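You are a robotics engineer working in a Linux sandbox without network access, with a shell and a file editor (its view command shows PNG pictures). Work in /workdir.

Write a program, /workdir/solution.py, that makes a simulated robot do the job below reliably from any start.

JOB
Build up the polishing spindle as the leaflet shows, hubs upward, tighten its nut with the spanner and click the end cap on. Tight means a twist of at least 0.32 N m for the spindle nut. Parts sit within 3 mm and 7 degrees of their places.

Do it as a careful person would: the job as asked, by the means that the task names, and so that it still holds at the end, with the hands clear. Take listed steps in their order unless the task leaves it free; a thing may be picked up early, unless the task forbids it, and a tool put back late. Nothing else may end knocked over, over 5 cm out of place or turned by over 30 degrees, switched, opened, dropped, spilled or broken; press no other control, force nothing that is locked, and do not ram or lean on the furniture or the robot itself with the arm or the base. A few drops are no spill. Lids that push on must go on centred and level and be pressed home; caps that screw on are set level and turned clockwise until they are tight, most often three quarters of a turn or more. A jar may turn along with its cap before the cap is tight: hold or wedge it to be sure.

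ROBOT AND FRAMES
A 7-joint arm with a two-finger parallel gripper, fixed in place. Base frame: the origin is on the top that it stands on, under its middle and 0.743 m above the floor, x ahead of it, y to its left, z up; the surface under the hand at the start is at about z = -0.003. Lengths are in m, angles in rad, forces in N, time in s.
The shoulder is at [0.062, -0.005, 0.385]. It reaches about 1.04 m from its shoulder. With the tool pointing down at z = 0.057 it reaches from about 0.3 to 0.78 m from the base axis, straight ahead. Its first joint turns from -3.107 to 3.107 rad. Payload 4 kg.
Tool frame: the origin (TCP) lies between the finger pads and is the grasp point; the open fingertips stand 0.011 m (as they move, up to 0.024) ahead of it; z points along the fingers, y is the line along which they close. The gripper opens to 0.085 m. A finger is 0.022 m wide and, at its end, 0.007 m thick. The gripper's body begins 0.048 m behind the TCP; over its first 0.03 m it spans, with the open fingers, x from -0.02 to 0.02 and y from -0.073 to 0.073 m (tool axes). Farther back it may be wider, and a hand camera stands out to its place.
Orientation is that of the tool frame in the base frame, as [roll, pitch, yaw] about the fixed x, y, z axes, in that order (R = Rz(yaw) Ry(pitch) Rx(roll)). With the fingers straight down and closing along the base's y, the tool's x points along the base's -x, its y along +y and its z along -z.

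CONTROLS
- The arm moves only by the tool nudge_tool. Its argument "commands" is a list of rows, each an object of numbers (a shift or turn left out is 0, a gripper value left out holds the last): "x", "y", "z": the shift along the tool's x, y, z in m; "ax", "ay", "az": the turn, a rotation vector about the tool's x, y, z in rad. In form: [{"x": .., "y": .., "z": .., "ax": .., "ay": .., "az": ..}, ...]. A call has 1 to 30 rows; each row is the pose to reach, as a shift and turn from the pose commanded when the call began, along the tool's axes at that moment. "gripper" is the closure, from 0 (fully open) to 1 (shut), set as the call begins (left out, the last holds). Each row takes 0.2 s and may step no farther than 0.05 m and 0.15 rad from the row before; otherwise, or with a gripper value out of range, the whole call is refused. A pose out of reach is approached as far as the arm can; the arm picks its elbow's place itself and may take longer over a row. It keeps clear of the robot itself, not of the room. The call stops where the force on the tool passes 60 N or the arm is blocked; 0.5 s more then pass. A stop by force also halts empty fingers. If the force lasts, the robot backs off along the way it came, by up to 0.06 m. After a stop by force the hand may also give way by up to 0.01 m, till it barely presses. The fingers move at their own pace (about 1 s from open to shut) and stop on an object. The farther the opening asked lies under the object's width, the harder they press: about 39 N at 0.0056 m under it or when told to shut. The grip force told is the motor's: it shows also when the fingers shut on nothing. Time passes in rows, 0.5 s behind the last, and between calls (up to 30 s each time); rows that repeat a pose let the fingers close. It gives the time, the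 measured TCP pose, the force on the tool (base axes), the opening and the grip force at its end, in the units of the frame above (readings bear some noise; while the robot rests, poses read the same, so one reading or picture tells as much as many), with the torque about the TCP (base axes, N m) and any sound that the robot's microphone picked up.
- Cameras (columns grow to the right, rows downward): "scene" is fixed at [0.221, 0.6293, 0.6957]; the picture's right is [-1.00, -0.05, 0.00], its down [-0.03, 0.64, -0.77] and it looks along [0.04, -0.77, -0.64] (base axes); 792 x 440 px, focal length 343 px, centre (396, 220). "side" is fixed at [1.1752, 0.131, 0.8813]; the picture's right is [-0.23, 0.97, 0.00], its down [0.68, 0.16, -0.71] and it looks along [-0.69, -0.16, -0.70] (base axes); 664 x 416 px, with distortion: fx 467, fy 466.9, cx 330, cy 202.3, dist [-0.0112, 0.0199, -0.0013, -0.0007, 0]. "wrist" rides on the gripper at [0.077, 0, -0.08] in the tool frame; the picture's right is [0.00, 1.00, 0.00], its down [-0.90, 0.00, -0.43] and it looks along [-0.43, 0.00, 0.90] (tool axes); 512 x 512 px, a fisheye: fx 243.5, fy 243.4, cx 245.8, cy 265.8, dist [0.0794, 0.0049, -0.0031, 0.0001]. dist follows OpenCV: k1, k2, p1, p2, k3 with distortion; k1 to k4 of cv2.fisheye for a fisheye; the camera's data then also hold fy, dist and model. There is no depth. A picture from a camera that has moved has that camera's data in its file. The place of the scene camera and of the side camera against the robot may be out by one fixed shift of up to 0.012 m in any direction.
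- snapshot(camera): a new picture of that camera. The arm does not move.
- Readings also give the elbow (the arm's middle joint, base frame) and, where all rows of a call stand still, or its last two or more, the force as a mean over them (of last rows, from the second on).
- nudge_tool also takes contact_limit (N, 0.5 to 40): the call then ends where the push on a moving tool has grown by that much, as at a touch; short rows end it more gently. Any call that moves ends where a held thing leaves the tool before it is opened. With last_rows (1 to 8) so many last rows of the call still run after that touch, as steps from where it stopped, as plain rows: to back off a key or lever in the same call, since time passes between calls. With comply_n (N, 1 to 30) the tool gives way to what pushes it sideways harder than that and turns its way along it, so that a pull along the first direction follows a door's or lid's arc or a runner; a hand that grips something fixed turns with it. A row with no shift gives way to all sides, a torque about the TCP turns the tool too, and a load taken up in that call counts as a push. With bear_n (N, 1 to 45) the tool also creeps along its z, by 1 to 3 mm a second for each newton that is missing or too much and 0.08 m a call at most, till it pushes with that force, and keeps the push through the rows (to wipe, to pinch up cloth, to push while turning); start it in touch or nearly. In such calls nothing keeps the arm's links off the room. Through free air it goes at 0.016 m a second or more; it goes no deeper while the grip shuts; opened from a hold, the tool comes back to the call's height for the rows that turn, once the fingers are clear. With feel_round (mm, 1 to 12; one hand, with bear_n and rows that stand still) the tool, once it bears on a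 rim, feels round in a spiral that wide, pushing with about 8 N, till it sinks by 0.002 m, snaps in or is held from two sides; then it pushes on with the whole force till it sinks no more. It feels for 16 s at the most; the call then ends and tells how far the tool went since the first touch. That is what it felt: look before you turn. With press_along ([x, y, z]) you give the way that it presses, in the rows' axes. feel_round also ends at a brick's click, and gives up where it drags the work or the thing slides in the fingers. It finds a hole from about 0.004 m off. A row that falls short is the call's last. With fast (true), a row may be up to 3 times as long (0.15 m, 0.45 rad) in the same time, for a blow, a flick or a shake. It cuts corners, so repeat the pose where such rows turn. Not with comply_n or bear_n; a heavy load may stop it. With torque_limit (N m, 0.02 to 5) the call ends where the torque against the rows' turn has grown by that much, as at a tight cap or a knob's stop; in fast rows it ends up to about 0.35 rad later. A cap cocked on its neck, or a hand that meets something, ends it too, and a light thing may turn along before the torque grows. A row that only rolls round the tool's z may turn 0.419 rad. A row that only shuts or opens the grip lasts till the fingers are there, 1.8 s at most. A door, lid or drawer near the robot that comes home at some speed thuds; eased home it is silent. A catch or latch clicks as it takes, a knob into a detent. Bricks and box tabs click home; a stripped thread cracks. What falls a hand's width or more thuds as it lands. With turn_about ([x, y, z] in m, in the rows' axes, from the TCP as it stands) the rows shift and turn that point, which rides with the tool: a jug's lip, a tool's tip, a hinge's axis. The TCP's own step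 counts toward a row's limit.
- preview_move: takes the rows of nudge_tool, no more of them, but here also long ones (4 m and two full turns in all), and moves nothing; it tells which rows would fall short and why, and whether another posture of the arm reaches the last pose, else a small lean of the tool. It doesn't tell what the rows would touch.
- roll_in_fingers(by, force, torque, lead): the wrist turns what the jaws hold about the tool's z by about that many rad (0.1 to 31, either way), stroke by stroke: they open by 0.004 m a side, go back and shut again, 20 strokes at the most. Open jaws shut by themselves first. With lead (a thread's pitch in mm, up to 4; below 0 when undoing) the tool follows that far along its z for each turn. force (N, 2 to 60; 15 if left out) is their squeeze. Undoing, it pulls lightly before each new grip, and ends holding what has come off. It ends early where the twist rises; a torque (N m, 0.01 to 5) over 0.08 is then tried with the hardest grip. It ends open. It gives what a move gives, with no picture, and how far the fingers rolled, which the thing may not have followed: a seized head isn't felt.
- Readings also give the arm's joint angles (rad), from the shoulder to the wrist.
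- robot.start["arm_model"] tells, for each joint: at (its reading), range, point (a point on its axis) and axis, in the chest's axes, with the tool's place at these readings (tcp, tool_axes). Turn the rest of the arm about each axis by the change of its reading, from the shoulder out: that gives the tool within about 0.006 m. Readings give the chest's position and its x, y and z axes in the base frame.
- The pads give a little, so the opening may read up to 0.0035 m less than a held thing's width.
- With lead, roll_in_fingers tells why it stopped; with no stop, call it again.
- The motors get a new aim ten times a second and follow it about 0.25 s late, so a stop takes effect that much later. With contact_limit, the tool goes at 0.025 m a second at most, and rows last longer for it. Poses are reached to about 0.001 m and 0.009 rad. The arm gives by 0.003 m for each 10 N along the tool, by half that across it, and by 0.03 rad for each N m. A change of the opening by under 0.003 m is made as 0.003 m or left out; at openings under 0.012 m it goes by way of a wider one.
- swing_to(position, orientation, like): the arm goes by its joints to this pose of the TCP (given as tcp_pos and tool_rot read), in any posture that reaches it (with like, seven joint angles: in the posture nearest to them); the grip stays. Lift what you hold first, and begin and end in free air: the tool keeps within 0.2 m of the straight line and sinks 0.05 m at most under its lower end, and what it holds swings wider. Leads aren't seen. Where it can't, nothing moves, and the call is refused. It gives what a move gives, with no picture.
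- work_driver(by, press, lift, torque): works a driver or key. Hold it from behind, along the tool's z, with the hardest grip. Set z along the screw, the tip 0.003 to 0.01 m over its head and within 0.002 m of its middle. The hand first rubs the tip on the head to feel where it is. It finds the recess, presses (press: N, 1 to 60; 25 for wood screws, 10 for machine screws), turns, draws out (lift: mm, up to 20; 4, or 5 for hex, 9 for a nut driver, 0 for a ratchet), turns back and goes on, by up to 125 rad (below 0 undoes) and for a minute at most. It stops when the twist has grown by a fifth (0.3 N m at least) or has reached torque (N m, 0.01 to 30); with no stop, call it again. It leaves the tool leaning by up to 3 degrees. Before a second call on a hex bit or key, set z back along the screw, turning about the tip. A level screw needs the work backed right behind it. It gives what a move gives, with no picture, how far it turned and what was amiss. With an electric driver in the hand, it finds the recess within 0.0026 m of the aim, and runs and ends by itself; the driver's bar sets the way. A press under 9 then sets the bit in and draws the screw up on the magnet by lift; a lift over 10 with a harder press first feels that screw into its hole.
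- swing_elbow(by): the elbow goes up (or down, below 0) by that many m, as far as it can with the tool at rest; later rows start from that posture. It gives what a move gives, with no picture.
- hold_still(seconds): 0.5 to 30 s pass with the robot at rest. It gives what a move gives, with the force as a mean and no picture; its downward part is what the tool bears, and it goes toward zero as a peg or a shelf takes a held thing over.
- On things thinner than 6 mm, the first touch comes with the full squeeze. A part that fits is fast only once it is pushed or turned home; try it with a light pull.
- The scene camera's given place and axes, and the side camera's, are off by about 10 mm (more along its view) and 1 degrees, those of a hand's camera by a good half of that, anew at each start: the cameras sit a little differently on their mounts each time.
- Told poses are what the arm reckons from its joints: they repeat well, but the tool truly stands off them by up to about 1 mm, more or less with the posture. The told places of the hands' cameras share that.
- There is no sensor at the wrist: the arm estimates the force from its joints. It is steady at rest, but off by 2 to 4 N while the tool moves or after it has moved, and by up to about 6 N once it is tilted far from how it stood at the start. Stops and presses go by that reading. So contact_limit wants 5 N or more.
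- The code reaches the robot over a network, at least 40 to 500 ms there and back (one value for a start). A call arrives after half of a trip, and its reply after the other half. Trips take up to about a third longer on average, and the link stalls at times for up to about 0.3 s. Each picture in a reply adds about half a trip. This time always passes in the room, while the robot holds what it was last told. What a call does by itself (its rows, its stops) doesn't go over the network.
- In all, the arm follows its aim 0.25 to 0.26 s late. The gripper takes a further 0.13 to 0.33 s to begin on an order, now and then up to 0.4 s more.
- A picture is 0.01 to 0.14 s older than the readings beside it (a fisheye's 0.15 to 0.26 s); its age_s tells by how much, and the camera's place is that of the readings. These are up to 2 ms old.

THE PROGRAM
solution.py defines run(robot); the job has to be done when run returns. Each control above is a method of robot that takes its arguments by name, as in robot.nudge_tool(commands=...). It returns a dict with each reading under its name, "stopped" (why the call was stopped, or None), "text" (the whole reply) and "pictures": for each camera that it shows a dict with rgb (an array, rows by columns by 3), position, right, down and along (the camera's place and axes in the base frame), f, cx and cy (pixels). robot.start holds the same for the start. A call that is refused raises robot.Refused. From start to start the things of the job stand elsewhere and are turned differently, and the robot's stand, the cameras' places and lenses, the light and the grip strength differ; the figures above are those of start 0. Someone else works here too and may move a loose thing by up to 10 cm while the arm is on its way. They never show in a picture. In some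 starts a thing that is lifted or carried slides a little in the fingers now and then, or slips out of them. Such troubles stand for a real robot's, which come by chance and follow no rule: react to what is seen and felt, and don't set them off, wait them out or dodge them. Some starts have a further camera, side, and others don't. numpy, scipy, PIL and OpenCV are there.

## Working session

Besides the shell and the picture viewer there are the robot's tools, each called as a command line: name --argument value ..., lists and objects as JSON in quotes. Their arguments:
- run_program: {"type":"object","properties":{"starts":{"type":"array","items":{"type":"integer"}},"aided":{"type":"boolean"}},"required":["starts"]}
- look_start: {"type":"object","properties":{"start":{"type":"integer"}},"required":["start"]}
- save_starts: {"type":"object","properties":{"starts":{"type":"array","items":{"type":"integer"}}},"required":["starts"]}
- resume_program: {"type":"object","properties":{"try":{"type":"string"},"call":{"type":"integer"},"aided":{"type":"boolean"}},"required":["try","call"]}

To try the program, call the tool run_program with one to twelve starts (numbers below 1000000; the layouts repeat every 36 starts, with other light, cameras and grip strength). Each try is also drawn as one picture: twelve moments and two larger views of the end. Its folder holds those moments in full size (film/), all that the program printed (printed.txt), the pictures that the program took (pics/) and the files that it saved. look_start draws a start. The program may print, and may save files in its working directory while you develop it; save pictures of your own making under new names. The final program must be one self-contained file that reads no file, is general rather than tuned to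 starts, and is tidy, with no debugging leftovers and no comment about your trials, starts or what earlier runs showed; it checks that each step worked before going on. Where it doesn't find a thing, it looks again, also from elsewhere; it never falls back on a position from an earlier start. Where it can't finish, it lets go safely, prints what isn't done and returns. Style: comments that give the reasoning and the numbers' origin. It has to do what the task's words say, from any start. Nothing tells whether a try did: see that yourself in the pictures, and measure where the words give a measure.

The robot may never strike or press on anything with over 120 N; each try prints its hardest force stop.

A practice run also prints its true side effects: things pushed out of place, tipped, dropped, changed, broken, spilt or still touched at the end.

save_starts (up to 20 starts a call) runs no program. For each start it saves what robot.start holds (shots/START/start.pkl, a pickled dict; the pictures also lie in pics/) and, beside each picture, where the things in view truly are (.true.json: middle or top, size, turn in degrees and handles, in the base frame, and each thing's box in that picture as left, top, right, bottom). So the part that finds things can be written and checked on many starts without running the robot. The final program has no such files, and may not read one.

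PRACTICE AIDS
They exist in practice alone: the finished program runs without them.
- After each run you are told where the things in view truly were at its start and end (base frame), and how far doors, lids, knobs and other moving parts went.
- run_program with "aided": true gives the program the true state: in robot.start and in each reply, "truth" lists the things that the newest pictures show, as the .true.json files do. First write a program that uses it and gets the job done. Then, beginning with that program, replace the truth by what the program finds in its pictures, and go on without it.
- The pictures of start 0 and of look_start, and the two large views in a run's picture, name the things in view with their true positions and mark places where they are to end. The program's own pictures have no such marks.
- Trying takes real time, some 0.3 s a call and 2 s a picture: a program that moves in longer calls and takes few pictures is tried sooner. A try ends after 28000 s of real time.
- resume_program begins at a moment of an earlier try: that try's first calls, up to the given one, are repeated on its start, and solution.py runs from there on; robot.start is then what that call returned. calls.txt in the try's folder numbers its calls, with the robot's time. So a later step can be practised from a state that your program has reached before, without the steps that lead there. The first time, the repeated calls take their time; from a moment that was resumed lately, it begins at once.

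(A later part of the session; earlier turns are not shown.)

run_program --starts '[1,3,4,9,14,17,18,25]' --aided true

```text
start 1: the program ran to its end; ended at 61 s after 21 calls; force stops 0; side effects: none; picture: runs/027_start1/film.png
truly, at the start (base frame, m): shaft collar middle [0.722, -0.416, 0.004], turned 160.0 degrees; flange middle [0.744, -0.215, 0.003], turned 122.0 degrees; felt wheel middle [0.783, -0.574, 0.012], turned -75.0 degrees; flange middle [0.423, -0.115, 0.003], turned -158.0 degrees; spacer middle [0.522, -0.453, 0.007], turned -39.0 degrees; flange middle [0.815, -0.333, 0.003], turned -29.0 degrees; brush wheel middle [0.591, -0.381, 0.012], turned -69.0 degrees; flange middle [0.637, -0.092, 0.003], turned -50.0 degrees; spacer middle [0.413, -0.003, 0.007], turned -50.0 degrees; flange middle [0.687, -0.154, 0.003], turned 114.0 degrees; mop wheel middle [0.326, -0.036, 0.012], turned -131.0 degrees; flange middle [0.359, -0.238, 0.003], turned -152.0 degrees; thrust washer middle [0.528, 0.075, 0.002], turned -70.0 degrees; spindle nut middle [0.488, -0.092, 0.003], turned -65.0 degrees; end cap middle [0.495, -0.03, 0.008], turned -27.0 degrees
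truly, at the end (base frame, m): shaft collar middle [0.722, -0.416, 0.004], turned 160.0 degrees; flange middle [0.744, -0.215, 0.003], turned 122.0 degrees; felt wheel middle [0.783, -0.574, 0.012], turned -75.0 degrees; flange middle [0.423, -0.115, 0.003], turned -158.0 degrees; spacer middle [0.522, -0.453, 0.007], turned -39.0 degrees; flange middle [0.815, -0.333, 0.003], turned -29.0 degrees; brush wheel middle [0.591, -0.381, 0.012], turned -69.0 degrees; flange middle [0.637, -0.092, 0.003], turned -50.0 degrees; spacer middle [0.413, -0.003, 0.007], turned -50.0 degrees; flange middle [0.687, -0.154, 0.003], turned 114.0 degrees; mop wheel middle [0.326, -0.036, 0.012], turned -131.0 degrees; flange middle [0.359, -0.238, 0.003], turned -152.0 degrees; thrust washer middle [0.528, 0.075, 0.002], turned -70.0 degrees; spindle nut middle [0.488, -0.092, 0.003], turned -65.0 degrees; end cap middle [0.495, -0.03, 0.008], turned -27.0 degrees; spanner middle [0.248, 0.095, 0.013], turned -121.0 degrees
view [ 0.4 -0.3 -0. ] [0. 0.] view [ 0.41 -0.31 -0.  ] [0. 0.] no view
view [ 0.32 -0.22 -0.  ] [45.  0.] view [ 0.48 -0.42 -0.  ] [0. 0.] no view
view [ 0.54 -0.3  -0.  ] [ 0. 14.] view [ 0.6  -0.14 -0.  ] [ 0. 14.] view [ 0.43 -0.16 -0.  ] [-75.  14.]

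start 3: the program ran to its end; ended at 65 s after 28 calls; force stops 0; side effects: none; picture: runs/027_start3/film.png
truly, at the start (base frame, m): shaft collar middle [0.376, -0.062, 0.004], turned 160.0 degrees; flange middle [0.402, 0.187, 0.002], turned -75.0 degrees; felt wheel middle [0.254, 0.151, 0.012], turned 22.0 degrees; flange middle [0.681, -0.119, 0.002], turned 47.0 degrees; spacer middle [0.27, -0.041, 0.007], turned 129.0 degrees; flange middle [0.555, -0.03, 0.002], turned 97.0 degrees; brush wheel middle [0.392, 0.061, 0.012], turned 176.0 degrees; flange middle [0.836, 0.028, 0.002], turned 51.0 degrees; spacer middle [0.685, 0.24, 0.007], turned 150.0 degrees; flange middle [0.552, 0.244, 0.002], turned -93.0 degrees; mop wheel middle [0.716, 0.148, 0.012], turned 11.0 degrees; flange middle [0.666, 0.029, 0.002], turned -149.0 degrees; thrust washer middle [0.741, 0.252, 0.002], turned -112.0 degrees; spindle nut middle [0.593, -0.092, 0.003], turned -155.0 degrees; end cap middle [0.626, -0.041, 0.007], turned -76.0 degrees
truly, at the end (base frame, m): shaft collar middle [0.376, -0.062, 0.004], turned 160.0 degrees; flange middle [0.402, 0.187, 0.002], turned -75.0 degrees; felt wheel middle [0.254, 0.151, 0.012], turned 22.0 degrees; flange middle [0.681, -0.119, 0.002], turned 47.0 degrees; spacer middle [0.27, -0.041, 0.007], turned 129.0 degrees; flange middle [0.555, -0.03, 0.002], turned 97.0 degrees; brush wheel middle [0.392, 0.061, 0.012], turned 176.0 degrees; flange middle [0.836, 0.028, 0.002], turned 51.0 degrees; spacer middle [0.685, 0.24, 0.007], turned 150.0 degrees; flange middle [0.552, 0.244, 0.002], turned -93.0 degrees; mop wheel middle [0.716, 0.148, 0.012], turned 11.0 degrees; flange middle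 [0.666, 0.029, 0.002], turned -149.0 degrees; thrust washer middle [0.741, 0.252, 0.002], turned -112.0 degrees; spindle nut middle [0.593, -0.092, 0.003], turned -155.0 degrees; end cap middle [0.626, -0.041, 0.007], turned -76.0 degrees; spanner middle [0.944, 0.145, 0.013], turned 88.0 degrees
view [ 0.44  0.29 -0.  ] [0. 0.] view [ 0.55  0.26 -0.  ] [0. 0.] view [ 0.14  0.26 -0.  ] [0. 0.] view [ 0.4   0.26 -0.  ] [0. 0.] view [ 0.66  0.26 -0.  ] [0. 0.] no view
view [ 0.45  0.15 -0.  ] [ 0. 14.] view [ 0.53 -0.01 -0.  ] [-15.  14.] view [ 0.62  0.14 -0.  ] [45. 14.]

start 4: the program ran to its end; ended at 66 s after 24 calls; force stops 0; side effects: none; picture: runs/027_start4/film.png
truly, at the start (base frame, m): shaft collar middle [0.855, 0.201, -0.001], turned 88.0 degrees; flange middle [0.524, 0.279, -0.003], turned -131.0 degrees; felt wheel middle [0.646, 0.246, 0.007], turned 173.0 degrees; flange middle [0.447, 0.05, -0.003], turned 99.0 degrees; spacer middle [0.775, 0.221, 0.002], turned -96.0 degrees; flange middle [0.56, 0.126, -0.003], turned -128.0 degrees; brush wheel middle [0.688, 0.075, 0.007], turned 158.0 degrees; flange middle [0.299, 0.289, -0.003], turned 156.0 degrees; spacer middle [0.546, 0.348, 0.002], turned 50.0 degrees; flange middle [0.392, 0.268, -0.003], turned -77.0 degrees; mop wheel middle [0.297, 0.171, 0.007], turned -10.0 degrees; flange middle [0.398, 0.187, -0.003], turned -103.0 degrees; thrust washer middle [0.231, 0.334, -0.003], turned 103.0 degrees; spindle nut middle [0.404, 0.335, -0.003], turned -114.0 degrees; end cap middle [0.317, -0.025, 0.002], turned -169.0 degrees
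truly, at the end (base frame, m): shaft collar middle [0.855, 0.201, -0.001], turned 88.0 degrees; flange middle [0.524, 0.279, -0.003], turned -131.0 degrees; felt wheel middle [0.646, 0.246, 0.007], turned 173.0 degrees; flange middle [0.447, 0.05, -0.003], turned 99.0 degrees; spacer middle [0.775, 0.221, 0.002], turned -96.0 degrees; flange middle [0.56, 0.126, -0.003], turned -128.0 degrees; brush wheel middle [0.688, 0.075, 0.007], turned 158.0 degrees; flange middle [0.299, 0.289, -0.003], turned 156.0 degrees; spacer middle [0.546, 0.348, 0.002], turned 50.0 degrees; flange middle [0.392, 0.268, -0.003], turned -77.0 degrees; mop wheel middle [0.297, 0.171, 0.007], turned -10.0 degrees; flange middle [0.398, 0.187, -0.003], turned -103.0 degrees; thrust washer middle [0.231, 0.334, -0.003], turned 103.0 degrees; spindle nut middle [0.404, 0.335, -0.003], turned -114.0 degrees; end cap middle [0.317, -0.025, 0.002], turned -169.0 degrees; spanner middle [0.091, 0.277, 0.007], turned -87.0 degrees
view [ 0.16  0.04 -0.  ] [-30.   0.] view [ 0.35  0.02 -0.  ] [0. 0.] no view
view [ 0.31  0.02 -0.  ] [-30.   0.] view [ 0.56 -0.01 -0.  ] [0. 0.] view [ 0.8  -0.03 -0.  ] [0. 0.] view [ 0.56  0.11 -0.  ] [ 0. 14.] view [ 0.5   0.27 -0.  ] [ 0. 14.] view [ 0.39  0.13 -0.  ] [-75.  14.]

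start 9: the program ran to its end; ended at 71 s after 25 calls; force stops 0; side effects: none; picture: runs/027_start9/film.png
truly, at the start (base frame, m): shaft collar middle [0.698, 0.283, -0.001], turned 89.0 degrees; flange middle [0.323, 0.431, -0.002], turned 107.0 degrees; felt wheel middle [0.925, 0.43, 0.007], turned 143.0 degrees; flange middle [0.658, 0.199, -0.002], turned -48.0 degrees; spacer middle [0.704, 0.442, 0.002], turned -10.0 degrees; flange middle [0.832, 0.297, -0.002], turned 104.0 degrees; brush wheel middle [0.48, 0.194, 0.007], turned 112.0 degrees; flange middle [0.403, 0.474, -0.002], turned -108.0 degrees; spacer middle [0.579, 0.433, 0.002], turned -147.0 degrees; flange middle [0.631, 0.309, -0.002], turned 173.0 degrees; mop wheel middle [0.319, 0.314, 0.007], turned 87.0 degrees; flange middle [0.421, 0.381, -0.002], turned 62.0 degrees; thrust washer middle [0.425, 0.078, -0.003], turned 55.0 degrees; spindle nut middle [0.242, 0.452, -0.002], turned -85.0 degrees; end cap middle [0.209, 0.227, 0.003], turned 143.0 degrees
truly, at the end (base frame, m): shaft collar middle [0.698, 0.283, -0.001], turned 89.0 degrees; flange middle [0.323, 0.431, -0.002], turned 107.0 degrees; felt wheel middle [0.925, 0.43, 0.007], turned 143.0 degrees; flange middle [0.658, 0.199, -0.002], turned -48.0 degrees; spacer middle [0.704, 0.442, 0.002], turned -10.0 degrees; flange middle [0.832, 0.297, -0.002], turned 104.0 degrees; brush wheel middle [0.48, 0.194, 0.007], turned 112.0 degrees; flange middle [0.403, 0.474, -0.002], turned -108.0 degrees; spacer middle [0.579, 0.433, 0.002], turned -147.0 degrees; flange middle [0.631, 0.309, -0.002], turned 173.0 degrees; mop wheel middle [0.319, 0.314, 0.007], turned 87.0 degrees; flange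 middle [0.421, 0.381, -0.002], turned 62.0 degrees; thrust washer middle [0.425, 0.078, -0.003], turned 55.0 degrees; spindle nut middle [0.242, 0.452, -0.002], turned -85.0 degrees; end cap middle [0.209, 0.227, 0.003], turned 143.0 degrees; spanner middle [0.131, 0.408, 0.008], turned -79.0 degrees
view [ 0.3   0.18 -0.  ] [75.  0.] view [ 0.55  0.18 -0.  ] [0. 0.] view [ 0.18  0.16 -0.  ] [0. 0.] view [ 0.43  0.16 -0.  ] [-15.   0.] view [ 0.68  0.17 -0.  ] [0. 0.] no view
view [ 0.62  0.28 -0.  ] [-15.  14.] view [ 0.53  0.43 -0.  ] [30. 14.] view [ 0.44  0.28 -0.  ] [-30.  14.]

start 14: the program ran to its end; ended at 65 s after 24 calls; force stops 0; side effects: none; picture: runs/027_start14/film.png
truly, at the start (base frame, m): shaft collar middle [0.727, 0.451, -0.002], turned -146.0 degrees; flange middle [0.693, 0.335, -0.004], turned 36.0 degrees; felt wheel middle [0.943, 0.372, 0.006], turned -129.0 degrees; flange middle [0.434, 0.234, -0.004], turned 177.0 degrees; spacer middle [0.6, 0.468, 0.001], turned 74.0 degrees; flange middle [0.571, 0.16, -0.004], turned 106.0 degrees; brush wheel middle [0.746, 0.222, 0.006], turned -81.0 degrees; flange middle [0.25, 0.297, -0.004], turned 25.0 degrees; spacer middle [0.467, 0.171, 0.001], turned -173.0 degrees; flange middle [0.467, 0.108, -0.004], turned -109.0 degrees; mop wheel middle [0.348, 0.124, 0.006], turned 154.0 degrees; flange middle [0.615, 0.406, -0.004], turned 90.0 degrees; thrust washer middle [0.356, 0.403, -0.004], turned -78.0 degrees; spindle nut middle [0.595, 0.235, -0.003], turned 43.0 degrees; end cap middle [0.459, 0.337, 0.001], turned 35.0 degrees
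truly, at the end (base frame, m): shaft collar middle [0.727, 0.451, -0.002], turned -146.0 degrees; flange middle [0.693, 0.335, -0.004], turned 36.0 degrees; felt wheel middle [0.943, 0.372, 0.006], turned -129.0 degrees; flange middle [0.434, 0.234, -0.004], turned 177.0 degrees; spacer middle [0.6, 0.468, 0.001], turned 74.0 degrees; flange middle [0.571, 0.16, -0.004], turned 106.0 degrees; brush wheel middle [0.746, 0.222, 0.006], turned -81.0 degrees; flange middle [0.25, 0.297, -0.004], turned 25.0 degrees; spacer middle [0.467, 0.171, 0.001], turned -173.0 degrees; flange middle [0.467, 0.108, -0.004], turned -109.0 degrees; mop wheel middle [0.348, 0.124, 0.006], turned 154.0 degrees; flange middle [0.615, 0.406, -0.004], turned 90.0 degrees; thrust washer middle [0.356, 0.403, -0.004], turned -78.0 degrees; spindle nut middle [0.595, 0.235, -0.003], turned 43.0 degrees; end cap middle [0.459, 0.337, 0.001], turned 35.0 degrees; spanner middle [0.139, 0.262, 0.006], turned -72.0 degrees
view [ 0.54  0.14 -0.  ] [-15.   0.] view [ 0.55  0.13 -0.  ] [0. 0.] view [ 0.19  0.13 -0.  ] [0. 0.] view [ 0.43  0.13 -0.  ] [-15.   0.] view [ 0.68  0.13 -0.  ] [0. 0.] no view
view [ 0.63  0.25 -0.  ] [-15.  14.] view [ 0.55  0.4  -0.  ] [30. 14.] view [ 0.45  0.25 -0.  ] [-45.  14.]

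start 17: the program ran to its end; ended at 60 s after 27 calls; force stops 0; side effects: none; picture: runs/027_start17/film.png
truly, at the start (base frame, m): shaft collar middle [0.921, 0.04, 0.005], turned -166.0 degrees; flange middle [0.662, 0.066, 0.004], turned -151.0 degrees; felt wheel middle [0.895, -0.176, 0.013], turned -144.0 degrees; flange middle [0.384, -0.208, 0.004], turned 70.0 degrees; spacer middle [0.782, 0.0, 0.008], turned 120.0 degrees; flange middle [0.76, 0.077, 0.004], turned 16.0 degrees; brush wheel middle [0.647, -0.198, 0.013], turned -4.0 degrees; flange middle [0.515, 0.075, 0.004], turned -75.0 degrees; spacer middle [0.665, -0.022, 0.008], turned 91.0 degrees; flange middle [0.679, -0.084, 0.004], turned 81.0 degrees; mop wheel middle [0.336, 0.023, 0.013], turned 45.0 degrees; flange middle [0.526, -0.241, 0.004], turned -101.0 degrees; thrust washer middle [0.281, -0.181, 0.003], turned 64.0 degrees; spindle nut middle [0.459, -0.049, 0.004], turned -6.0 degrees; end cap middle [0.502, -0.169, 0.009], turned -65.0 degrees
truly, at the end (base frame, m): shaft collar middle [0.921, 0.04, 0.005], turned -166.0 degrees; flange middle [0.662, 0.066, 0.004], turned -151.0 degrees; felt wheel middle [0.895, -0.176, 0.013], turned -144.0 degrees; flange middle [0.384, -0.208, 0.004], turned 70.0 degrees; spacer middle [0.782, 0.0, 0.008], turned 120.0 degrees; flange middle [0.76, 0.077, 0.004], turned 16.0 degrees; brush wheel middle [0.647, -0.198, 0.013], turned -4.0 degrees; flange middle [0.515, 0.075, 0.004], turned -75.0 degrees; spacer middle [0.665, -0.022, 0.008], turned 91.0 degrees; flange middle [0.679, -0.084, 0.004], turned 81.0 degrees; mop wheel middle [0.336, 0.023, 0.013], turned 45.0 degrees; flange middle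 [0.526, -0.241, 0.004], turned -101.0 degrees; thrust washer middle [0.281, -0.181, 0.003], turned 64.0 degrees; spindle nut middle [0.459, -0.049, 0.004], turned -6.0 degrees; end cap middle [0.502, -0.169, 0.009], turned -65.0 degrees; spanner middle [0.155, -0.176, 0.014], turned -98.0 degrees
view [ 0.44 -0.25 -0.  ] [0. 0.] view [ 0.52 -0.26 -0.  ] [0. 0.] view [ 0.13 -0.25 -0.  ] [0. 0.] view [ 0.4  -0.26 -0.  ] [0. 0.] view [ 0.66 -0.27 -0.  ] [0. 0.] no view
view [ 0.61 -0.14 -0.  ] [-30.  14.] view [ 0.54  0.02 -0.  ] [30. 14.] view [ 0.44 -0.12 -0.  ] [30. 14.]

start 18: the program ran to its end; ended at 65 s after 24 calls; force stops 0; side effects: none; picture: runs/027_start18/film.png
truly, at the start (base frame, m): shaft collar middle [0.737, 0.209, 0.002], turned 45.0 degrees; flange middle [0.655, 0.172, 0.001], turned -175.0 degrees; felt wheel middle [0.957, 0.271, 0.01], turned -154.0 degrees; flange middle [0.511, 0.339, 0.001], turned -120.0 degrees; spacer middle [0.769, 0.149, 0.005], turned 102.0 degrees; flange middle [0.732, 0.337, 0.001], turned 51.0 degrees; brush wheel middle [0.526, 0.09, 0.01], turned 145.0 degrees; flange middle [0.384, 0.382, 0.001], turned -22.0 degrees; spacer middle [0.38, 0.28, 0.005], turned -8.0 degrees; flange middle [0.695, 0.092, 0.001], turned -26.0 degrees; mop wheel middle [0.361, 0.171, 0.01], turned -26.0 degrees; flange middle [0.612, 0.343, 0.001], turned -71.0 degrees; thrust washer middle [0.301, 0.299, 0.0], turned -21.0 degrees; spindle nut middle [0.214, 0.287, 0.001], turned -15.0 degrees; end cap middle [0.442, 0.355, 0.006], turned -4.0 degrees
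truly, at the end (base frame, m): shaft collar middle [0.737, 0.209, 0.002], turned 45.0 degrees; flange middle [0.655, 0.172, 0.001], turned -175.0 degrees; felt wheel middle [0.957, 0.271, 0.01], turned -154.0 degrees; flange middle [0.511, 0.339, 0.001], turned -120.0 degrees; spacer middle [0.769, 0.149, 0.005], turned 102.0 degrees; flange middle [0.732, 0.337, 0.001], turned 51.0 degrees; brush wheel middle [0.526, 0.09, 0.01], turned 145.0 degrees; flange middle [0.384, 0.382, 0.001], turned -22.0 degrees; spacer middle [0.38, 0.28, 0.005], turned -8.0 degrees; flange middle [0.695, 0.092, 0.001], turned -26.0 degrees; mop wheel middle [0.361, 0.171, 0.01], turned -26.0 degrees; flange middle [0.612, 0.343, 0.001], turned -71.0 degrees; thrust washer middle [0.301, 0.299, 0.0], turned -21.0 degrees; spindle nut middle [0.214, 0.287, 0.001], turned -15.0 degrees; end cap middle [0.442, 0.355, 0.006], turned -4.0 degrees; spanner middle [0.147, 0.338, 0.011], turned -106.0 degrees
view [ 0.51  0.04 -0.  ] [-30.   0.] view [ 0.54  0.05 -0.  ] [0. 0.] view [ 0.15  0.09 -0.  ] [0. 0.] view [ 0.4   0.07 -0.  ] [-15.   0.] view [ 0.66  0.04 -0.  ] [0. 0.] no view
view [ 0.62  0.18 -0.  ] [ 0. 14.] view [ 0.54  0.33 -0.  ] [ 0. 14.] view [ 0.44  0.19 -0.  ] [-60.  14.]

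start 25: the program ran to its end; ended at 72 s after 28 calls; force stops 0; side effects: none; picture: runs/027_start25/film.png
truly, at the start (base frame, m): shaft collar middle [0.65, -0.154, 0.005], turned 37.0 degrees; flange middle [0.584, -0.301, 0.003], turned 174.0 degrees; felt wheel middle [0.773, -0.357, 0.013], turned -35.0 degrees; flange middle [0.418, 0.072, 0.003], turned 134.0 degrees; spacer middle [0.48, 0.117, 0.008], turned 62.0 degrees; flange middle [0.693, -0.058, 0.003], turned 57.0 degrees; brush wheel middle [0.465, -0.155, 0.013], turned 1.0 degrees; flange middle [0.637, 0.059, 0.003], turned 168.0 degrees; spacer middle [0.579, -0.006, 0.008], turned -51.0 degrees; flange middle [0.8, -0.157, 0.003], turned -158.0 degrees; mop wheel middle [0.287, -0.004, 0.013], turned -8.0 degrees; flange middle [0.373, 0.376, 0.003], turned 135.0 degrees; thrust washer middle [0.395, 0.262, 0.003], turned 89.0 degrees; spindle nut middle [0.474, 0.172, 0.003], turned -140.0 degrees; end cap middle [0.411, 0.192, 0.008], turned -38.0 degrees; leaflet middle [0.326, -0.38, 0.131], turned 135.0 degrees
truly, at the end (base frame, m): shaft collar middle [0.65, -0.154, 0.005], turned 37.0 degrees; flange middle [0.584, -0.301, 0.003], turned 174.0 degrees; felt wheel middle [0.773, -0.357, 0.013], turned -35.0 degrees; flange middle [0.418, 0.072, 0.003], turned 134.0 degrees; spacer middle [0.48, 0.117, 0.008], turned 62.0 degrees; flange middle [0.693, -0.058, 0.003], turned 57.0 degrees; brush wheel middle [0.465, -0.155, 0.013], turned 1.0 degrees; flange middle [0.637, 0.059, 0.003], turned 168.0 degrees; spacer middle [0.579, -0.006, 0.008], turned -51.0 degrees; flange middle [0.8, -0.157, 0.003], turned -158.0 degrees; mop wheel middle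 [0.287, -0.004, 0.013], turned -8.0 degrees; flange middle [0.373, 0.376, 0.003], turned 135.0 degrees; thrust washer middle [0.395, 0.262, 0.003], turned 89.0 degrees; spindle nut middle [0.474, 0.172, 0.003], turned -140.0 degrees; end cap middle [0.411, 0.192, 0.008], turned -38.0 degrees; spanner middle [0.247, 0.267, 0.013], turned -147.0 degrees
view [ 0.46 -0.2  -0.  ] [15.  0.] view [ 0.43 -0.23 -0.  ] [0. 0.] view [ 0.2  0.  -0. ] [0. 0.] view [ 0.36 -0.15 -0.  ] [-15.   0.] view [ 0.51 -0.31 -0.  ] [0. 0.] view [ 0.66 -0.46 -0.  ] [0. 0.] view [ 0.49 -0.11 -0.  ] [ 0. 14.] view [ 0.55  0.05 -0.  ] [-75.  14.] view [ 0.38  0.02 -0.  ] [-60.  14.]
```

```bash
cd /workdir; wc -l src/*.py; cat src/00_head.py src/05_things.py src/10_kin.py
```

```text
   65 src/00_head.py
   47 src/05_things.py
   63 src/10_kin.py
  118 src/12_hand.py
  176 src/20_view.py
  176 src/25_find.py
  193 src/40_room.py
  838 total
"""Build up the polishing spindle, tighten its nut with the spanner, click the cap on."""
from collections import namedtuple

import cv2
import numpy as np
from scipy import ndimage
from scipy.optimize import least_squares
from scipy.spatial.transform import Rotation

UP = np.array([0.0, 0.0, 1.0])


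class Trouble(Exception):
    """A step did not work out."""


# ---------------------------------------------------------------- geometry

def turn(vector):
    """Rotation matrix (or a stack of them) of a rotation vector."""
    return Rotation.from_rotvec(vector).as_matrix()


def turn_vector(matrix):
    return Rotation.from_matrix(matrix).as_rotvec()


def about(axis, angle):
    """Rotation about coordinate axis 0, 1 or 2; angle may be an array."""
    return turn(np.multiply.outer(angle, np.eye(3)[axis]))


def level(angle):
    """Level unit vector(s) with this bearing."""
    angle = np.asarray(angle, float)
    return np.stack([np.cos(angle), np.sin(angle), 0 * angle], -1)


def bearing(vector):
    return np.arctan2(vector[..., 1], vector[..., 0])


def length(vector):
    return np.linalg.norm(vector, axis=-1)


def apart(a, b):
    """Distance as seen from above."""
    return length(np.asarray(a)[..., :2] - np.asarray(b)[..., :2])


def wrap(angle, period=2 * np.pi):
    return (angle + period / 2) % period - period / 2


def at_height(point, z):
    return np.array([point[0], point[1], z])


def hand_axes(heading, lean):
    """Tool axes with level jaws. The camera is on the side of the heading; with lean > 0 the
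    fingers point that way too, which brings the camera on top."""
    return about(2, heading) @ about(1, -np.asarray(lean, float)) @ np.diag([1.0, -1.0, -1.0])


# ---------------------------------------------------------------- the things
# Sizes and colours of the kit, as measured in calibrated pictures of the wrist camera.

# radius, height: the top face, whose side is where the part is gripped (a wheel's hub).
# rim, rim_height: the widest portion. tint: the top's colour against the bench, see View.
Kind = namedtuple("Kind", "name radius height rim rim_height tint")
COLLAR = Kind("shaft collar", 0.019, 0.012, 0.019, 0.012, (-0.9, -0.16, -0.23))
FLANGE = Kind("flange", 0.026, 0.009, 0.026, 0.009, (0.58, -0.15, -0.2))
SPACER = Kind("spacer", 0.012, 0.018, 0.012, 0.018, (0.2, 0.05, 0.85))
WASHER = Kind("thrust washer", 0.015, 0.008, 0.015, 0.008, (0.0, 0.1, 0.78))
FELT = Kind("felt wheel", 0.02, 0.028, 0.048, 0.016, (0.43, 0.07, 0.13))
BRUSH = Kind("brush wheel", 0.02, 0.028, 0.05, 0.016, (-0.09, 0.83, -0.14))
MOP = Kind("mop wheel", 0.02, 0.028, 0.05, 0.016, (-0.04, -0.49, -0.7))
NUT = Kind("spindle nut", 0.0095, 0.010, 0.011, 0.010, (0.3, -0.13, -0.17))
CAP = Kind("end cap", 0.011, 0.019, 0.011, 0.019, (0.0, 0.68, 0.38))
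KINDS = [COLLAR, FLANGE, SPACER, WASHER, FELT, BRUSH, MOP, NUT, CAP]
WHEELS = [FELT, BRUSH, MOP]
BORE = 0.0064

# Steps 2 to 14 of the leaflet; 15 is the nut and 16 the cap.
STACK = [COLLAR, FLANGE, FELT, FLANGE, SPACER, FLANGE, BRUSH, FLANGE, SPACER,
         FLANGE, MOP, FLANGE, WASHER]

# The spindle, with heights over the bench.
PLATE_HALF, PLATE_TOP, PLATE_TINT = 0.055, 0.010, (-0.05, -0.25, -0.19)
BOLT_CIRCLE, BOLT_TOP = 0.0594, 0.014
SEAT_RADIUS, SEAT = 0.014, 0.030
THREAD_TOP, TIP = 0.233, 0.248

# The spanner, about the middle of its handle, with x toward the ring and z up.
SPANNER_HEIGHT = 0.0145            # of that middle over the bench, when it lies on its rest
RING, RING_TOP, RING_RADII = 0.1025, 0.0055, (0.0133, 0.0106)
HANDLE = ([-0.055, 0, 0.06, 0.075], [0.0104, 0.009, 0.008, 0.0084])     # x, and half the width

# The leaflet is a board that leans back from its lower edge.
BOARD_HALF, BOARD_TOP, BOARD_LEAN = 0.21, 0.265, 0.55


class Part:
    """A loose part. place is the middle of its underside, score how sure the sighting is,
    and grain the size of a pixel in it."""

    def __init__(self, kind, place, angle=0.0, score=1.0, grain=0.0):
        self.kind, self.place, self.angle = kind, np.array(place, float), angle
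        self.score, self.grain = score, grain


# ---------------------------------------------------------------- the arm

class Kinematics:
    """The arm as robot.start describes it. All methods take stacks of postures or poses."""

    def __init__(self, start):
        model = start["arm_model"]
        chest, axes = np.array(start["chest position"]), np.array(start["chest axes"])
        self.at, self.range = np.array(model["at"]), np.array(model["range"])
        self.points = np.array(model["point"]) @ axes + chest
        self.axes = np.array(model["axis"]) @ axes
        self.axes /= length(self.axes)[:, None]
        self.tcp = np.array(model["tcp"]) @ axes + chest
        self.tool = turn(turn_vector((np.array(model["tool_axes"]) @ axes).T))
        self.shoulder = at_height(self.points[0], self.points[1, 2])
        self.upper = length(self.points[3] - self.points[1])
        self.fore = length(self.points[5] - self.points[3])
        self.hand = length(self.tcp - self.points[5])

    def forward(self, q):
        """TCP, tool axes, and a point and an axis for each joint."""
        R, shift = np.tile(np.eye(3), (len(q), 1, 1)), np.zeros((len(q), 3))
        points, axes = [], []
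        for point, axis, change in zip(self.points, self.axes, (q - self.at).T):
            points.append(R @ point + shift)
            axes.append(R @ axis)
            R = R @ turn(np.outer(change, axis))
            shift = points[-1] - R @ point
        return R @ self.tcp + shift, R @ self.tool, np.stack(points, 1), np.stack(axes, 1)

    def follow(self, q, p, R):
        """The postures nearest to q that reach the poses, and which of them are usable."""
        q = q.copy()
        for _ in range(10):
            tcp, tool, points, axes = self.forward(q)
            error = np.hstack([p - tcp, 0.3 * turn_vector(R @ tool.transpose(0, 2, 1))])
            if np.abs(error).max() < 1e-4:
                break
            Jt = np.dstack([np.cross(axes, tcp[:, None] - points), 0.3 * axes])
            damped = Jt.transpose(0, 2, 1) @ Jt + 1e-4 * np.eye(6)
            step = (Jt @ np.linalg.solve(damped, error[..., None]))[..., 0]
            q += step / np.maximum(1, np.abs(step).max(1) / 0.4)[:, None]
        # The margin to the joint ends leaves room for corrections made on the spot.
        inside = (q > self.range[:, 0] + 0.07) & (q < self.range[:, 1] - 0.07)
        return q, (length(error) < 1e-3) & inside.all(1)

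    def postures(self, p, R, wrist):
        """Elbow-up postures for the poses; wrist (+1 or -1) is the sign of the wrist's bend."""
        reach = p - self.hand * R[:, :, 2] - self.shoulder
        a, b = self.upper, self.fore
        q = np.zeros((len(p), 7))
        q[:, 0] = bearing(reach)
        q[:, 3] = np.arccos(np.clip((length(reach) ** 2 - a * a - b * b) / (2 * a * b), -1, 0.999))
        q[:, 1] = (np.arctan2(length(reach[:, :2]), reach[:, 2])
                   - np.arctan2(b * np.sin(q[:, 3]), a + b * np.cos(q[:, 3])))
        forearm = about(2, q[:, 0]) @ about(1, q[:, 1] + q[:, 3])
        rest = forearm.transpose(0, 2, 1) @ R @ np.diag([-1.0, -1.0, 1.0])
        q[:, 4] = -np.arctan2(wrist * rest[:, 1, 2], wrist * rest[:, 0, 2])
        q[:, 5] = wrist * np.arccos(np.clip(rest[:, 2, 2], -1, 1))
        q[:, 6] = -np.arctan2(wrist * rest[:, 2, 1], -wrist * rest[:, 2, 0])
        return self.follow(q, p, R)
```

```bash
cd /workdir; cat src/12_hand.py src/20_view.py
```

```text
def fingertip(opening):
    """How far the fingertips stand ahead of the TCP (found by touching a flat top)."""
    return np.interp(opening, [0, 0.017, 0.034, 0.051, 0.060, 0.0685, 0.0853],
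                     [0.0238, 0.0242, 0.0233, 0.0210, 0.0191, 0.0168, 0.0108])


def box_of_balls(x, y, z, radius):
    """Balls (x, y, z, radius) that fill a box with these spans."""
    def ticks(low, high):
        if high - low <= 2 * radius:
            return [(low + high) / 2]
        return np.linspace(low + radius, high - radius, int(np.ceil((high - low) / (2 * radius))))
    return np.array([(a, b, c, radius) for a in ticks(*x) for b in ticks(*y) for c in ticks(*z)])


def hand_balls(opening):
    """The hand's outline in tool axes."""
    y, tip = opening / 2, fingertip(opening)
    finger = np.vstack([
        box_of_balls((-0.011, 0.011), (y, y + 0.008), (tip - 0.03, tip), 0.004),
        box_of_balls((-0.008, 0.008), (y + 0.004, y + 0.014), (tip - 0.04, tip - 0.006), 0.005),
        box_of_balls((-0.018, 0.018), (y, y + 0.03), (tip - 0.06, tip - 0.038), 0.011),
        box_of_balls((-0.02, 0.02), (0, 0.063 + y / 4), (-0.09, -0.04), 0.013)])
    return np.vstack([
        finger, finger * [1, -1, 1, 1],
        box_of_balls((-0.056, -0.032), (-0.02, 0.02), (-0.113, -0.075), 0.007),   # rear box
        box_of_balls((0.035, 0.078), (-0.047, 0.047), (-0.162, -0.133), 0.015),   # wrist module
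        [(0.083, 0, -0.092, 0.018), (0.055, 0, -0.105, 0.013)],                   # camera, bracket
        [(0, 0, z, 0.043) for z in np.arange(-0.125, -0.3, -0.03)]])


class Arm:
    """The robot's controls, with poses in the base frame."""

    def __init__(self, robot):
        self.robot = robot
        self.kin = Kinematics(robot.start)
        self.reply = robot.start
        self.aim, self.aim_axes = self.place, self.axes

    @property
    def place(self):
        return np.array(self.reply["tcp_pos"])

    @property
    def axes(self):
        return Rotation.from_euler("xyz", self.reply["tool_rot"]).as_matrix()

    @property
    def joints(self):
        return np.array(self.reply["joint angles"])

    @property
    def opening(self):
        return self.reply["opening"]

    @property
    def force(self):
        return np.array(self.reply.get("mean force", self.reply["wrist_force"]))

    def call(self, control, **arguments):
        """A control after which the tool's aim is simply where it stands."""
        self.reply = getattr(self.robot, control)(**arguments)
        self.aim, self.aim_axes = self.place, self.axes
        return self.reply

    def through(self, poses, **options):
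        """Run one row for each pose; tells whether it got to the end."""
        for first in range(0, len(poses), 30):
            batch = poses[first:first + 30]
            rows = [dict(zip(("x", "y", "z", "ax", "ay", "az"),
                             np.r_[(p - self.aim) @ self.aim_axes, turn_vector(self.aim_axes.T @ R)].tolist()))
                    for p, R in batch]
            reply = self.call("nudge_tool", commands=rows, **options)
            if reply["stopped"] or "out of reach" in reply["text"]:
                return False
            if "comply_n" not in options and "bear_n" not in options:
                self.aim, self.aim_axes = batch[-1]
        return True

    def line(self, place, axes=None, step=0.02, rest=0, **options):
        """Go straight to a pose, and stand there for rest rows."""
        way = np.asarray(place, float) - self.aim
        swing = turn_vector(self.aim_axes.T @ (self.aim_axes if axes is None else axes))
        count = int(max(length(way) / step, length(swing) / 0.1)) + 1
        shares = np.minimum(np.arange(1, count + 1 + rest) / count, 1)
        return self.through([(self.aim + s * way, self.aim_axes @ turn(s * swing)) for s in shares], **options)

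    def shift(self, way, **options):
        return self.line(self.aim + way, **options)

    def jaws(self, opening):
        self.line(self.aim, gripper=float(np.clip(1 - opening / 0.0855, 0, 1)))

    def rest(self):
        self.reply = self.robot.hold_still(seconds=0.5)

    def swing(self, q, splits=3):
        """Go straight through joint space, in pieces where swing_to won't take it whole."""
        start = self.joints
        tcp, tool, _, _ = self.kin.forward(np.linspace(start, q, 9))
        direct = length(tcp - np.linspace(tcp[0], tcp[-1], 9)).max() < 0.15
        if direct or not splits:
            try:
                reply = self.call("swing_to", position=tcp[-1].tolist(), like=q.tolist(),
                                  orientation=Rotation.from_matrix(tool[-1]).as_euler("xyz").tolist())
            except self.robot.Refused as refusal:
                if not splits:
                    raise Trouble(f"the arm refuses a swing: {refusal}")
            else:
                if reply["stopped"]:
                    raise Trouble(f"a swing ended early: {reply['stopped']}")
                self.aim, self.aim_axes = tcp[-1], tool[-1]
                return
        self.swing((start + q) / 2, splits - 1)
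        self.swing(q, splits - 1)


# ---------------------------------------------------------------- pictures

def pixels(image, uv):
    """The image's values at (column, row) places of any shape."""
    flat = np.asarray(uv, np.float32).reshape(len(uv), -1, 2)
    values = cv2.remap(image, flat, None, cv2.INTER_LINEAR)
    return values.reshape(uv.shape[:-1] + image.shape[2:])


class View:
    """A picture of the wrist camera.

    mount is the correction to the camera's told place (a shift and a rotation vector in its own
    axes). All views share the one array, so each calibration improves the older ones too.
    tint holds log brightness, log red/green and log green/blue, each less that of the bench's
    wood nearby, which takes out exposure, colour cast and uneven light."""

    def __init__(self, picture, mount):
        self.mount = mount
        self.told_place = np.array(picture["position"])
        self.told_axes = np.column_stack([picture[k] for k in ("right", "down", "along")])
        self.focal = np.array([picture["f"], picture["fy"]])
        self.centre = np.array([picture["cx"], picture["cy"]])
        self.dist = np.array(picture["dist"], float)
        rgb = cv2.GaussianBlur(np.asarray(picture["rgb"], np.float32), (0, 0), 0.7)
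        v, u = np.indices(rgb.shape[:2]) - self.centre[::-1, None, None]
        self.lit = (np.hypot(u, v) < 1.14 * self.focal[0]).astype(np.float32)
        # The open hand fills the picture from just below its middle, but for a gap.
        self.clear = self.lit * ((v < 25) | ((np.abs(u) < 55) & (v < 125)))

        log = np.log(rgb + 4)
        tint = np.dstack([log.mean(2), log[..., 0] - log[..., 1], log[..., 1] - log[..., 2]])
        smooth = cv2.GaussianBlur(tint, (0, 0), 1.2)
        # The finger links are a neutral grey; the wood is redder than they by this much.
        links = (v > 150) & (v < 215) & (np.abs(np.abs(u) - 135) < 30)
        hue = np.median(smooth[links], 0)[1:] + [0.145, 0.24]
        for width in (1.5, 1.0, 1.0):
            wood = (length((smooth[..., 1:] - hue) / [0.06, 0.09]) < width) & (self.lit > 0)
            if wood.sum() > 500:
                hue = np.median(smooth[wood], 0)[1:]
        usual = np.r_[np.median(tint[wood if wood.any() else links, 0]), hue].astype(np.float32)
        self.wood = wood.astype(np.float32)
        weight = cv2.blur(self.wood, (91, 91))[..., None] + 0.02
        local = usual + cv2.blur((tint - usual) * self.wood[..., None], (91, 91)) / weight
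        self.tint = tint - local
        even = rgb / np.exp(usual[0])
        self.slope_u = cv2.Scharr(even, -1, 1, 0, scale=1 / 32)
        self.slope_v = cv2.Scharr(even, -1, 0, 1, scale=1 / 32)

    @property
    def place(self):
        return self.told_place + self.told_axes @ self.mount[:3]

    @property
    def axes(self):
        return self.told_axes @ turn(self.mount[3:])

    def project(self, points):
        local = (points - self.place) @ self.axes
        off = length(local[..., :2]) + 1e-9
        angle = np.minimum(np.arctan2(off, local[..., 2]), 1.6)
        bent = angle * np.polyval(np.r_[self.dist[::-1], 1], angle ** 2)
        return self.centre + self.focal * local[..., :2] * (bent / off)[..., None]

    def ray(self, uv):
        flat = (np.asarray(uv, float) - self.centre) / self.focal
        angle = bent = length(flat) + 1e-9
        for _ in range(12):
            angle = bent / np.polyval(np.r_[self.dist[::-1], 1], angle ** 2)
        local = np.concatenate([flat * (np.sin(angle) / bent)[..., None], np.cos(angle)[..., None]], -1)
        return local @ self.axes.T

    def on_level(self, uv, z):
        """Where the pixels' rays meet the level plane at height z."""
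        ray = self.ray(uv)
        return self.place + ray * (z - self.place[2]) / np.minimum(ray[..., 2:], -1e-3)

    def pixel_size(self, points):
        """How much of a level surface at these points one pixel covers, at worst."""
        way = self.place - points
        return length(way) ** 2 / np.maximum(way[..., 2], 1e-3) / self.focal[0]

    def sees(self, points):
        return pixels(self.clear, self.project(np.atleast_2d(points))) > 0.5

    def likeness(self, tint, spread=None):
        """1 where a pixel has this tint, falling to 0 well before that of the wood."""
        if spread is None:
            spread = np.r_[0.35, 0.045 + 0.15 * (np.hypot(*tint[1:]) + np.abs(tint[1:]))]
        off = (self.tint - np.float32(tint)) / np.float32(spread)
        return np.exp(-0.5 * (off ** 2).sum(2)) * self.lit

    def edge(self, uv, normal):
        """How strongly the colour changes across the normals."""
        return length(pixels(self.slope_u, uv) * normal[..., :1] + pixels(self.slope_v, uv) * normal[..., 1:])

    def trace(self, centre, outline):
        """Pixels and normals of an outline: points about centre, and their tangents."""
        points, tangents = outline
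        uv = self.project(centre + points)
        along = self.project(centre + points + 1e-4 * tangents) - uv
        return uv, along[:, ::-1] * [1, -1] / length(along)[:, None]

    def votes(self, centre, outline, shifts=np.zeros((1, 2))):
        """How well an outline, shifted by so many pixels, lies on edges."""
        uv, normal = self.trace(centre, outline)
        edge = self.edge(uv + shifts[:, None], normal)
        return (edge / (edge + 0.12)).mean(1).squeeze()

    def match(self, centre, outline, reach):
        """Lay an outline on the picture's edges.

        It is tried at every shift within reach (m), then fitted to a fraction of a pixel.
        Gives centre's pixel, the size against the expected one, and the share that lies on edges."""
        middle, (uv, normal) = self.project(centre), self.trace(centre, outline)
        n = int(np.ceil(reach * self.focal[0] / length(centre - self.place)))
        shifts = np.mgrid[-n:n + 1, -n:n + 1].reshape(2, -1).T
        shift = shifts[self.votes(centre, outline, shifts).argmax()]

        # On a small outline the search stays short, or it would jump to the next edge.
        span = np.clip(0.17 * length(uv - middle).max(), 1, 2)
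        steps = np.linspace(-span, span, 17)
        rows = np.arange(len(uv))
        effect = np.column_stack([normal, ((uv - middle) * normal).sum(1)])
        fit = np.r_[shift, 0.0]
        for _ in range(2):
            now = uv + fit[:2] + fit[2] * (uv - middle)
            profile = self.edge(now[:, None] + steps[:, None] * normal[:, None], normal[:, None])
            peak = profile.argmax(1)
            crest = np.maximum(profile - 0.75 * profile[rows, peak, None], 0) + 1e-9
            crest *= np.abs(steps - steps[peak, None]) <= 1
            found = (crest * steps).sum(1) / crest.sum(1)
            sure = np.minimum(profile[rows, peak] / 0.1, 1) ** 2 * (np.abs(steps[peak]) < span)
            change = np.zeros(3)
            for scatter in (1.5, 0.8, 0.5, 0.5):
                weight = sure / (1 + ((found - effect @ change) / scatter) ** 2)
                change = np.linalg.solve(effect.T * weight @ effect + np.diag([0.05, 0.05, 20]),
                                         effect.T * weight @ found)
            fit += change
        return Match(middle + fit[:2], 1 + fit[2], weight.mean())


Match = namedtuple("Match", "pixel size share")


def circle(radius, count=48, z=0.0):
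    angles = np.arange(count) * 2 * np.pi / count
    return radius * level(angles) + z * UP, level(angles + np.pi / 2)


def hexagon(half_width, angle):
    """A nut's flats; angle is the bearing that one of them faces."""
    faces = np.repeat(angle + np.arange(6) * np.pi / 3, 6)
    along = np.tile(np.linspace(-0.42, 0.42, 6), 6)[:, None]
    tangents = level(faces + np.pi / 2)
    return half_width * (level(faces) + along * tangents), tangents


def joined(*outlines):
    return tuple(np.vstack(side) for side in zip(*outlines))


def grid(centre, half, step, z):
    """A level square of points; rows run along y and columns along x."""
    ticks = np.arange(-int(half / step), int(half / step) + 1) * step
    x, y = np.meshgrid(centre[0] + ticks, centre[1] + ticks)
    return np.dstack([x, y, np.full_like(x, z)])


def ring_mean(image, inner, outer, step):
    """Mean of a top view over a ring about each of its points."""
    r = length(grid((0, 0), outer + step, step, 0))
    kernel = np.clip((outer - r) / step + 0.5, 0, 1) * np.clip((r - inner) / step + 0.5, 0, 1)
    return cv2.filter2D(image, -1, kernel / kernel.sum())
```

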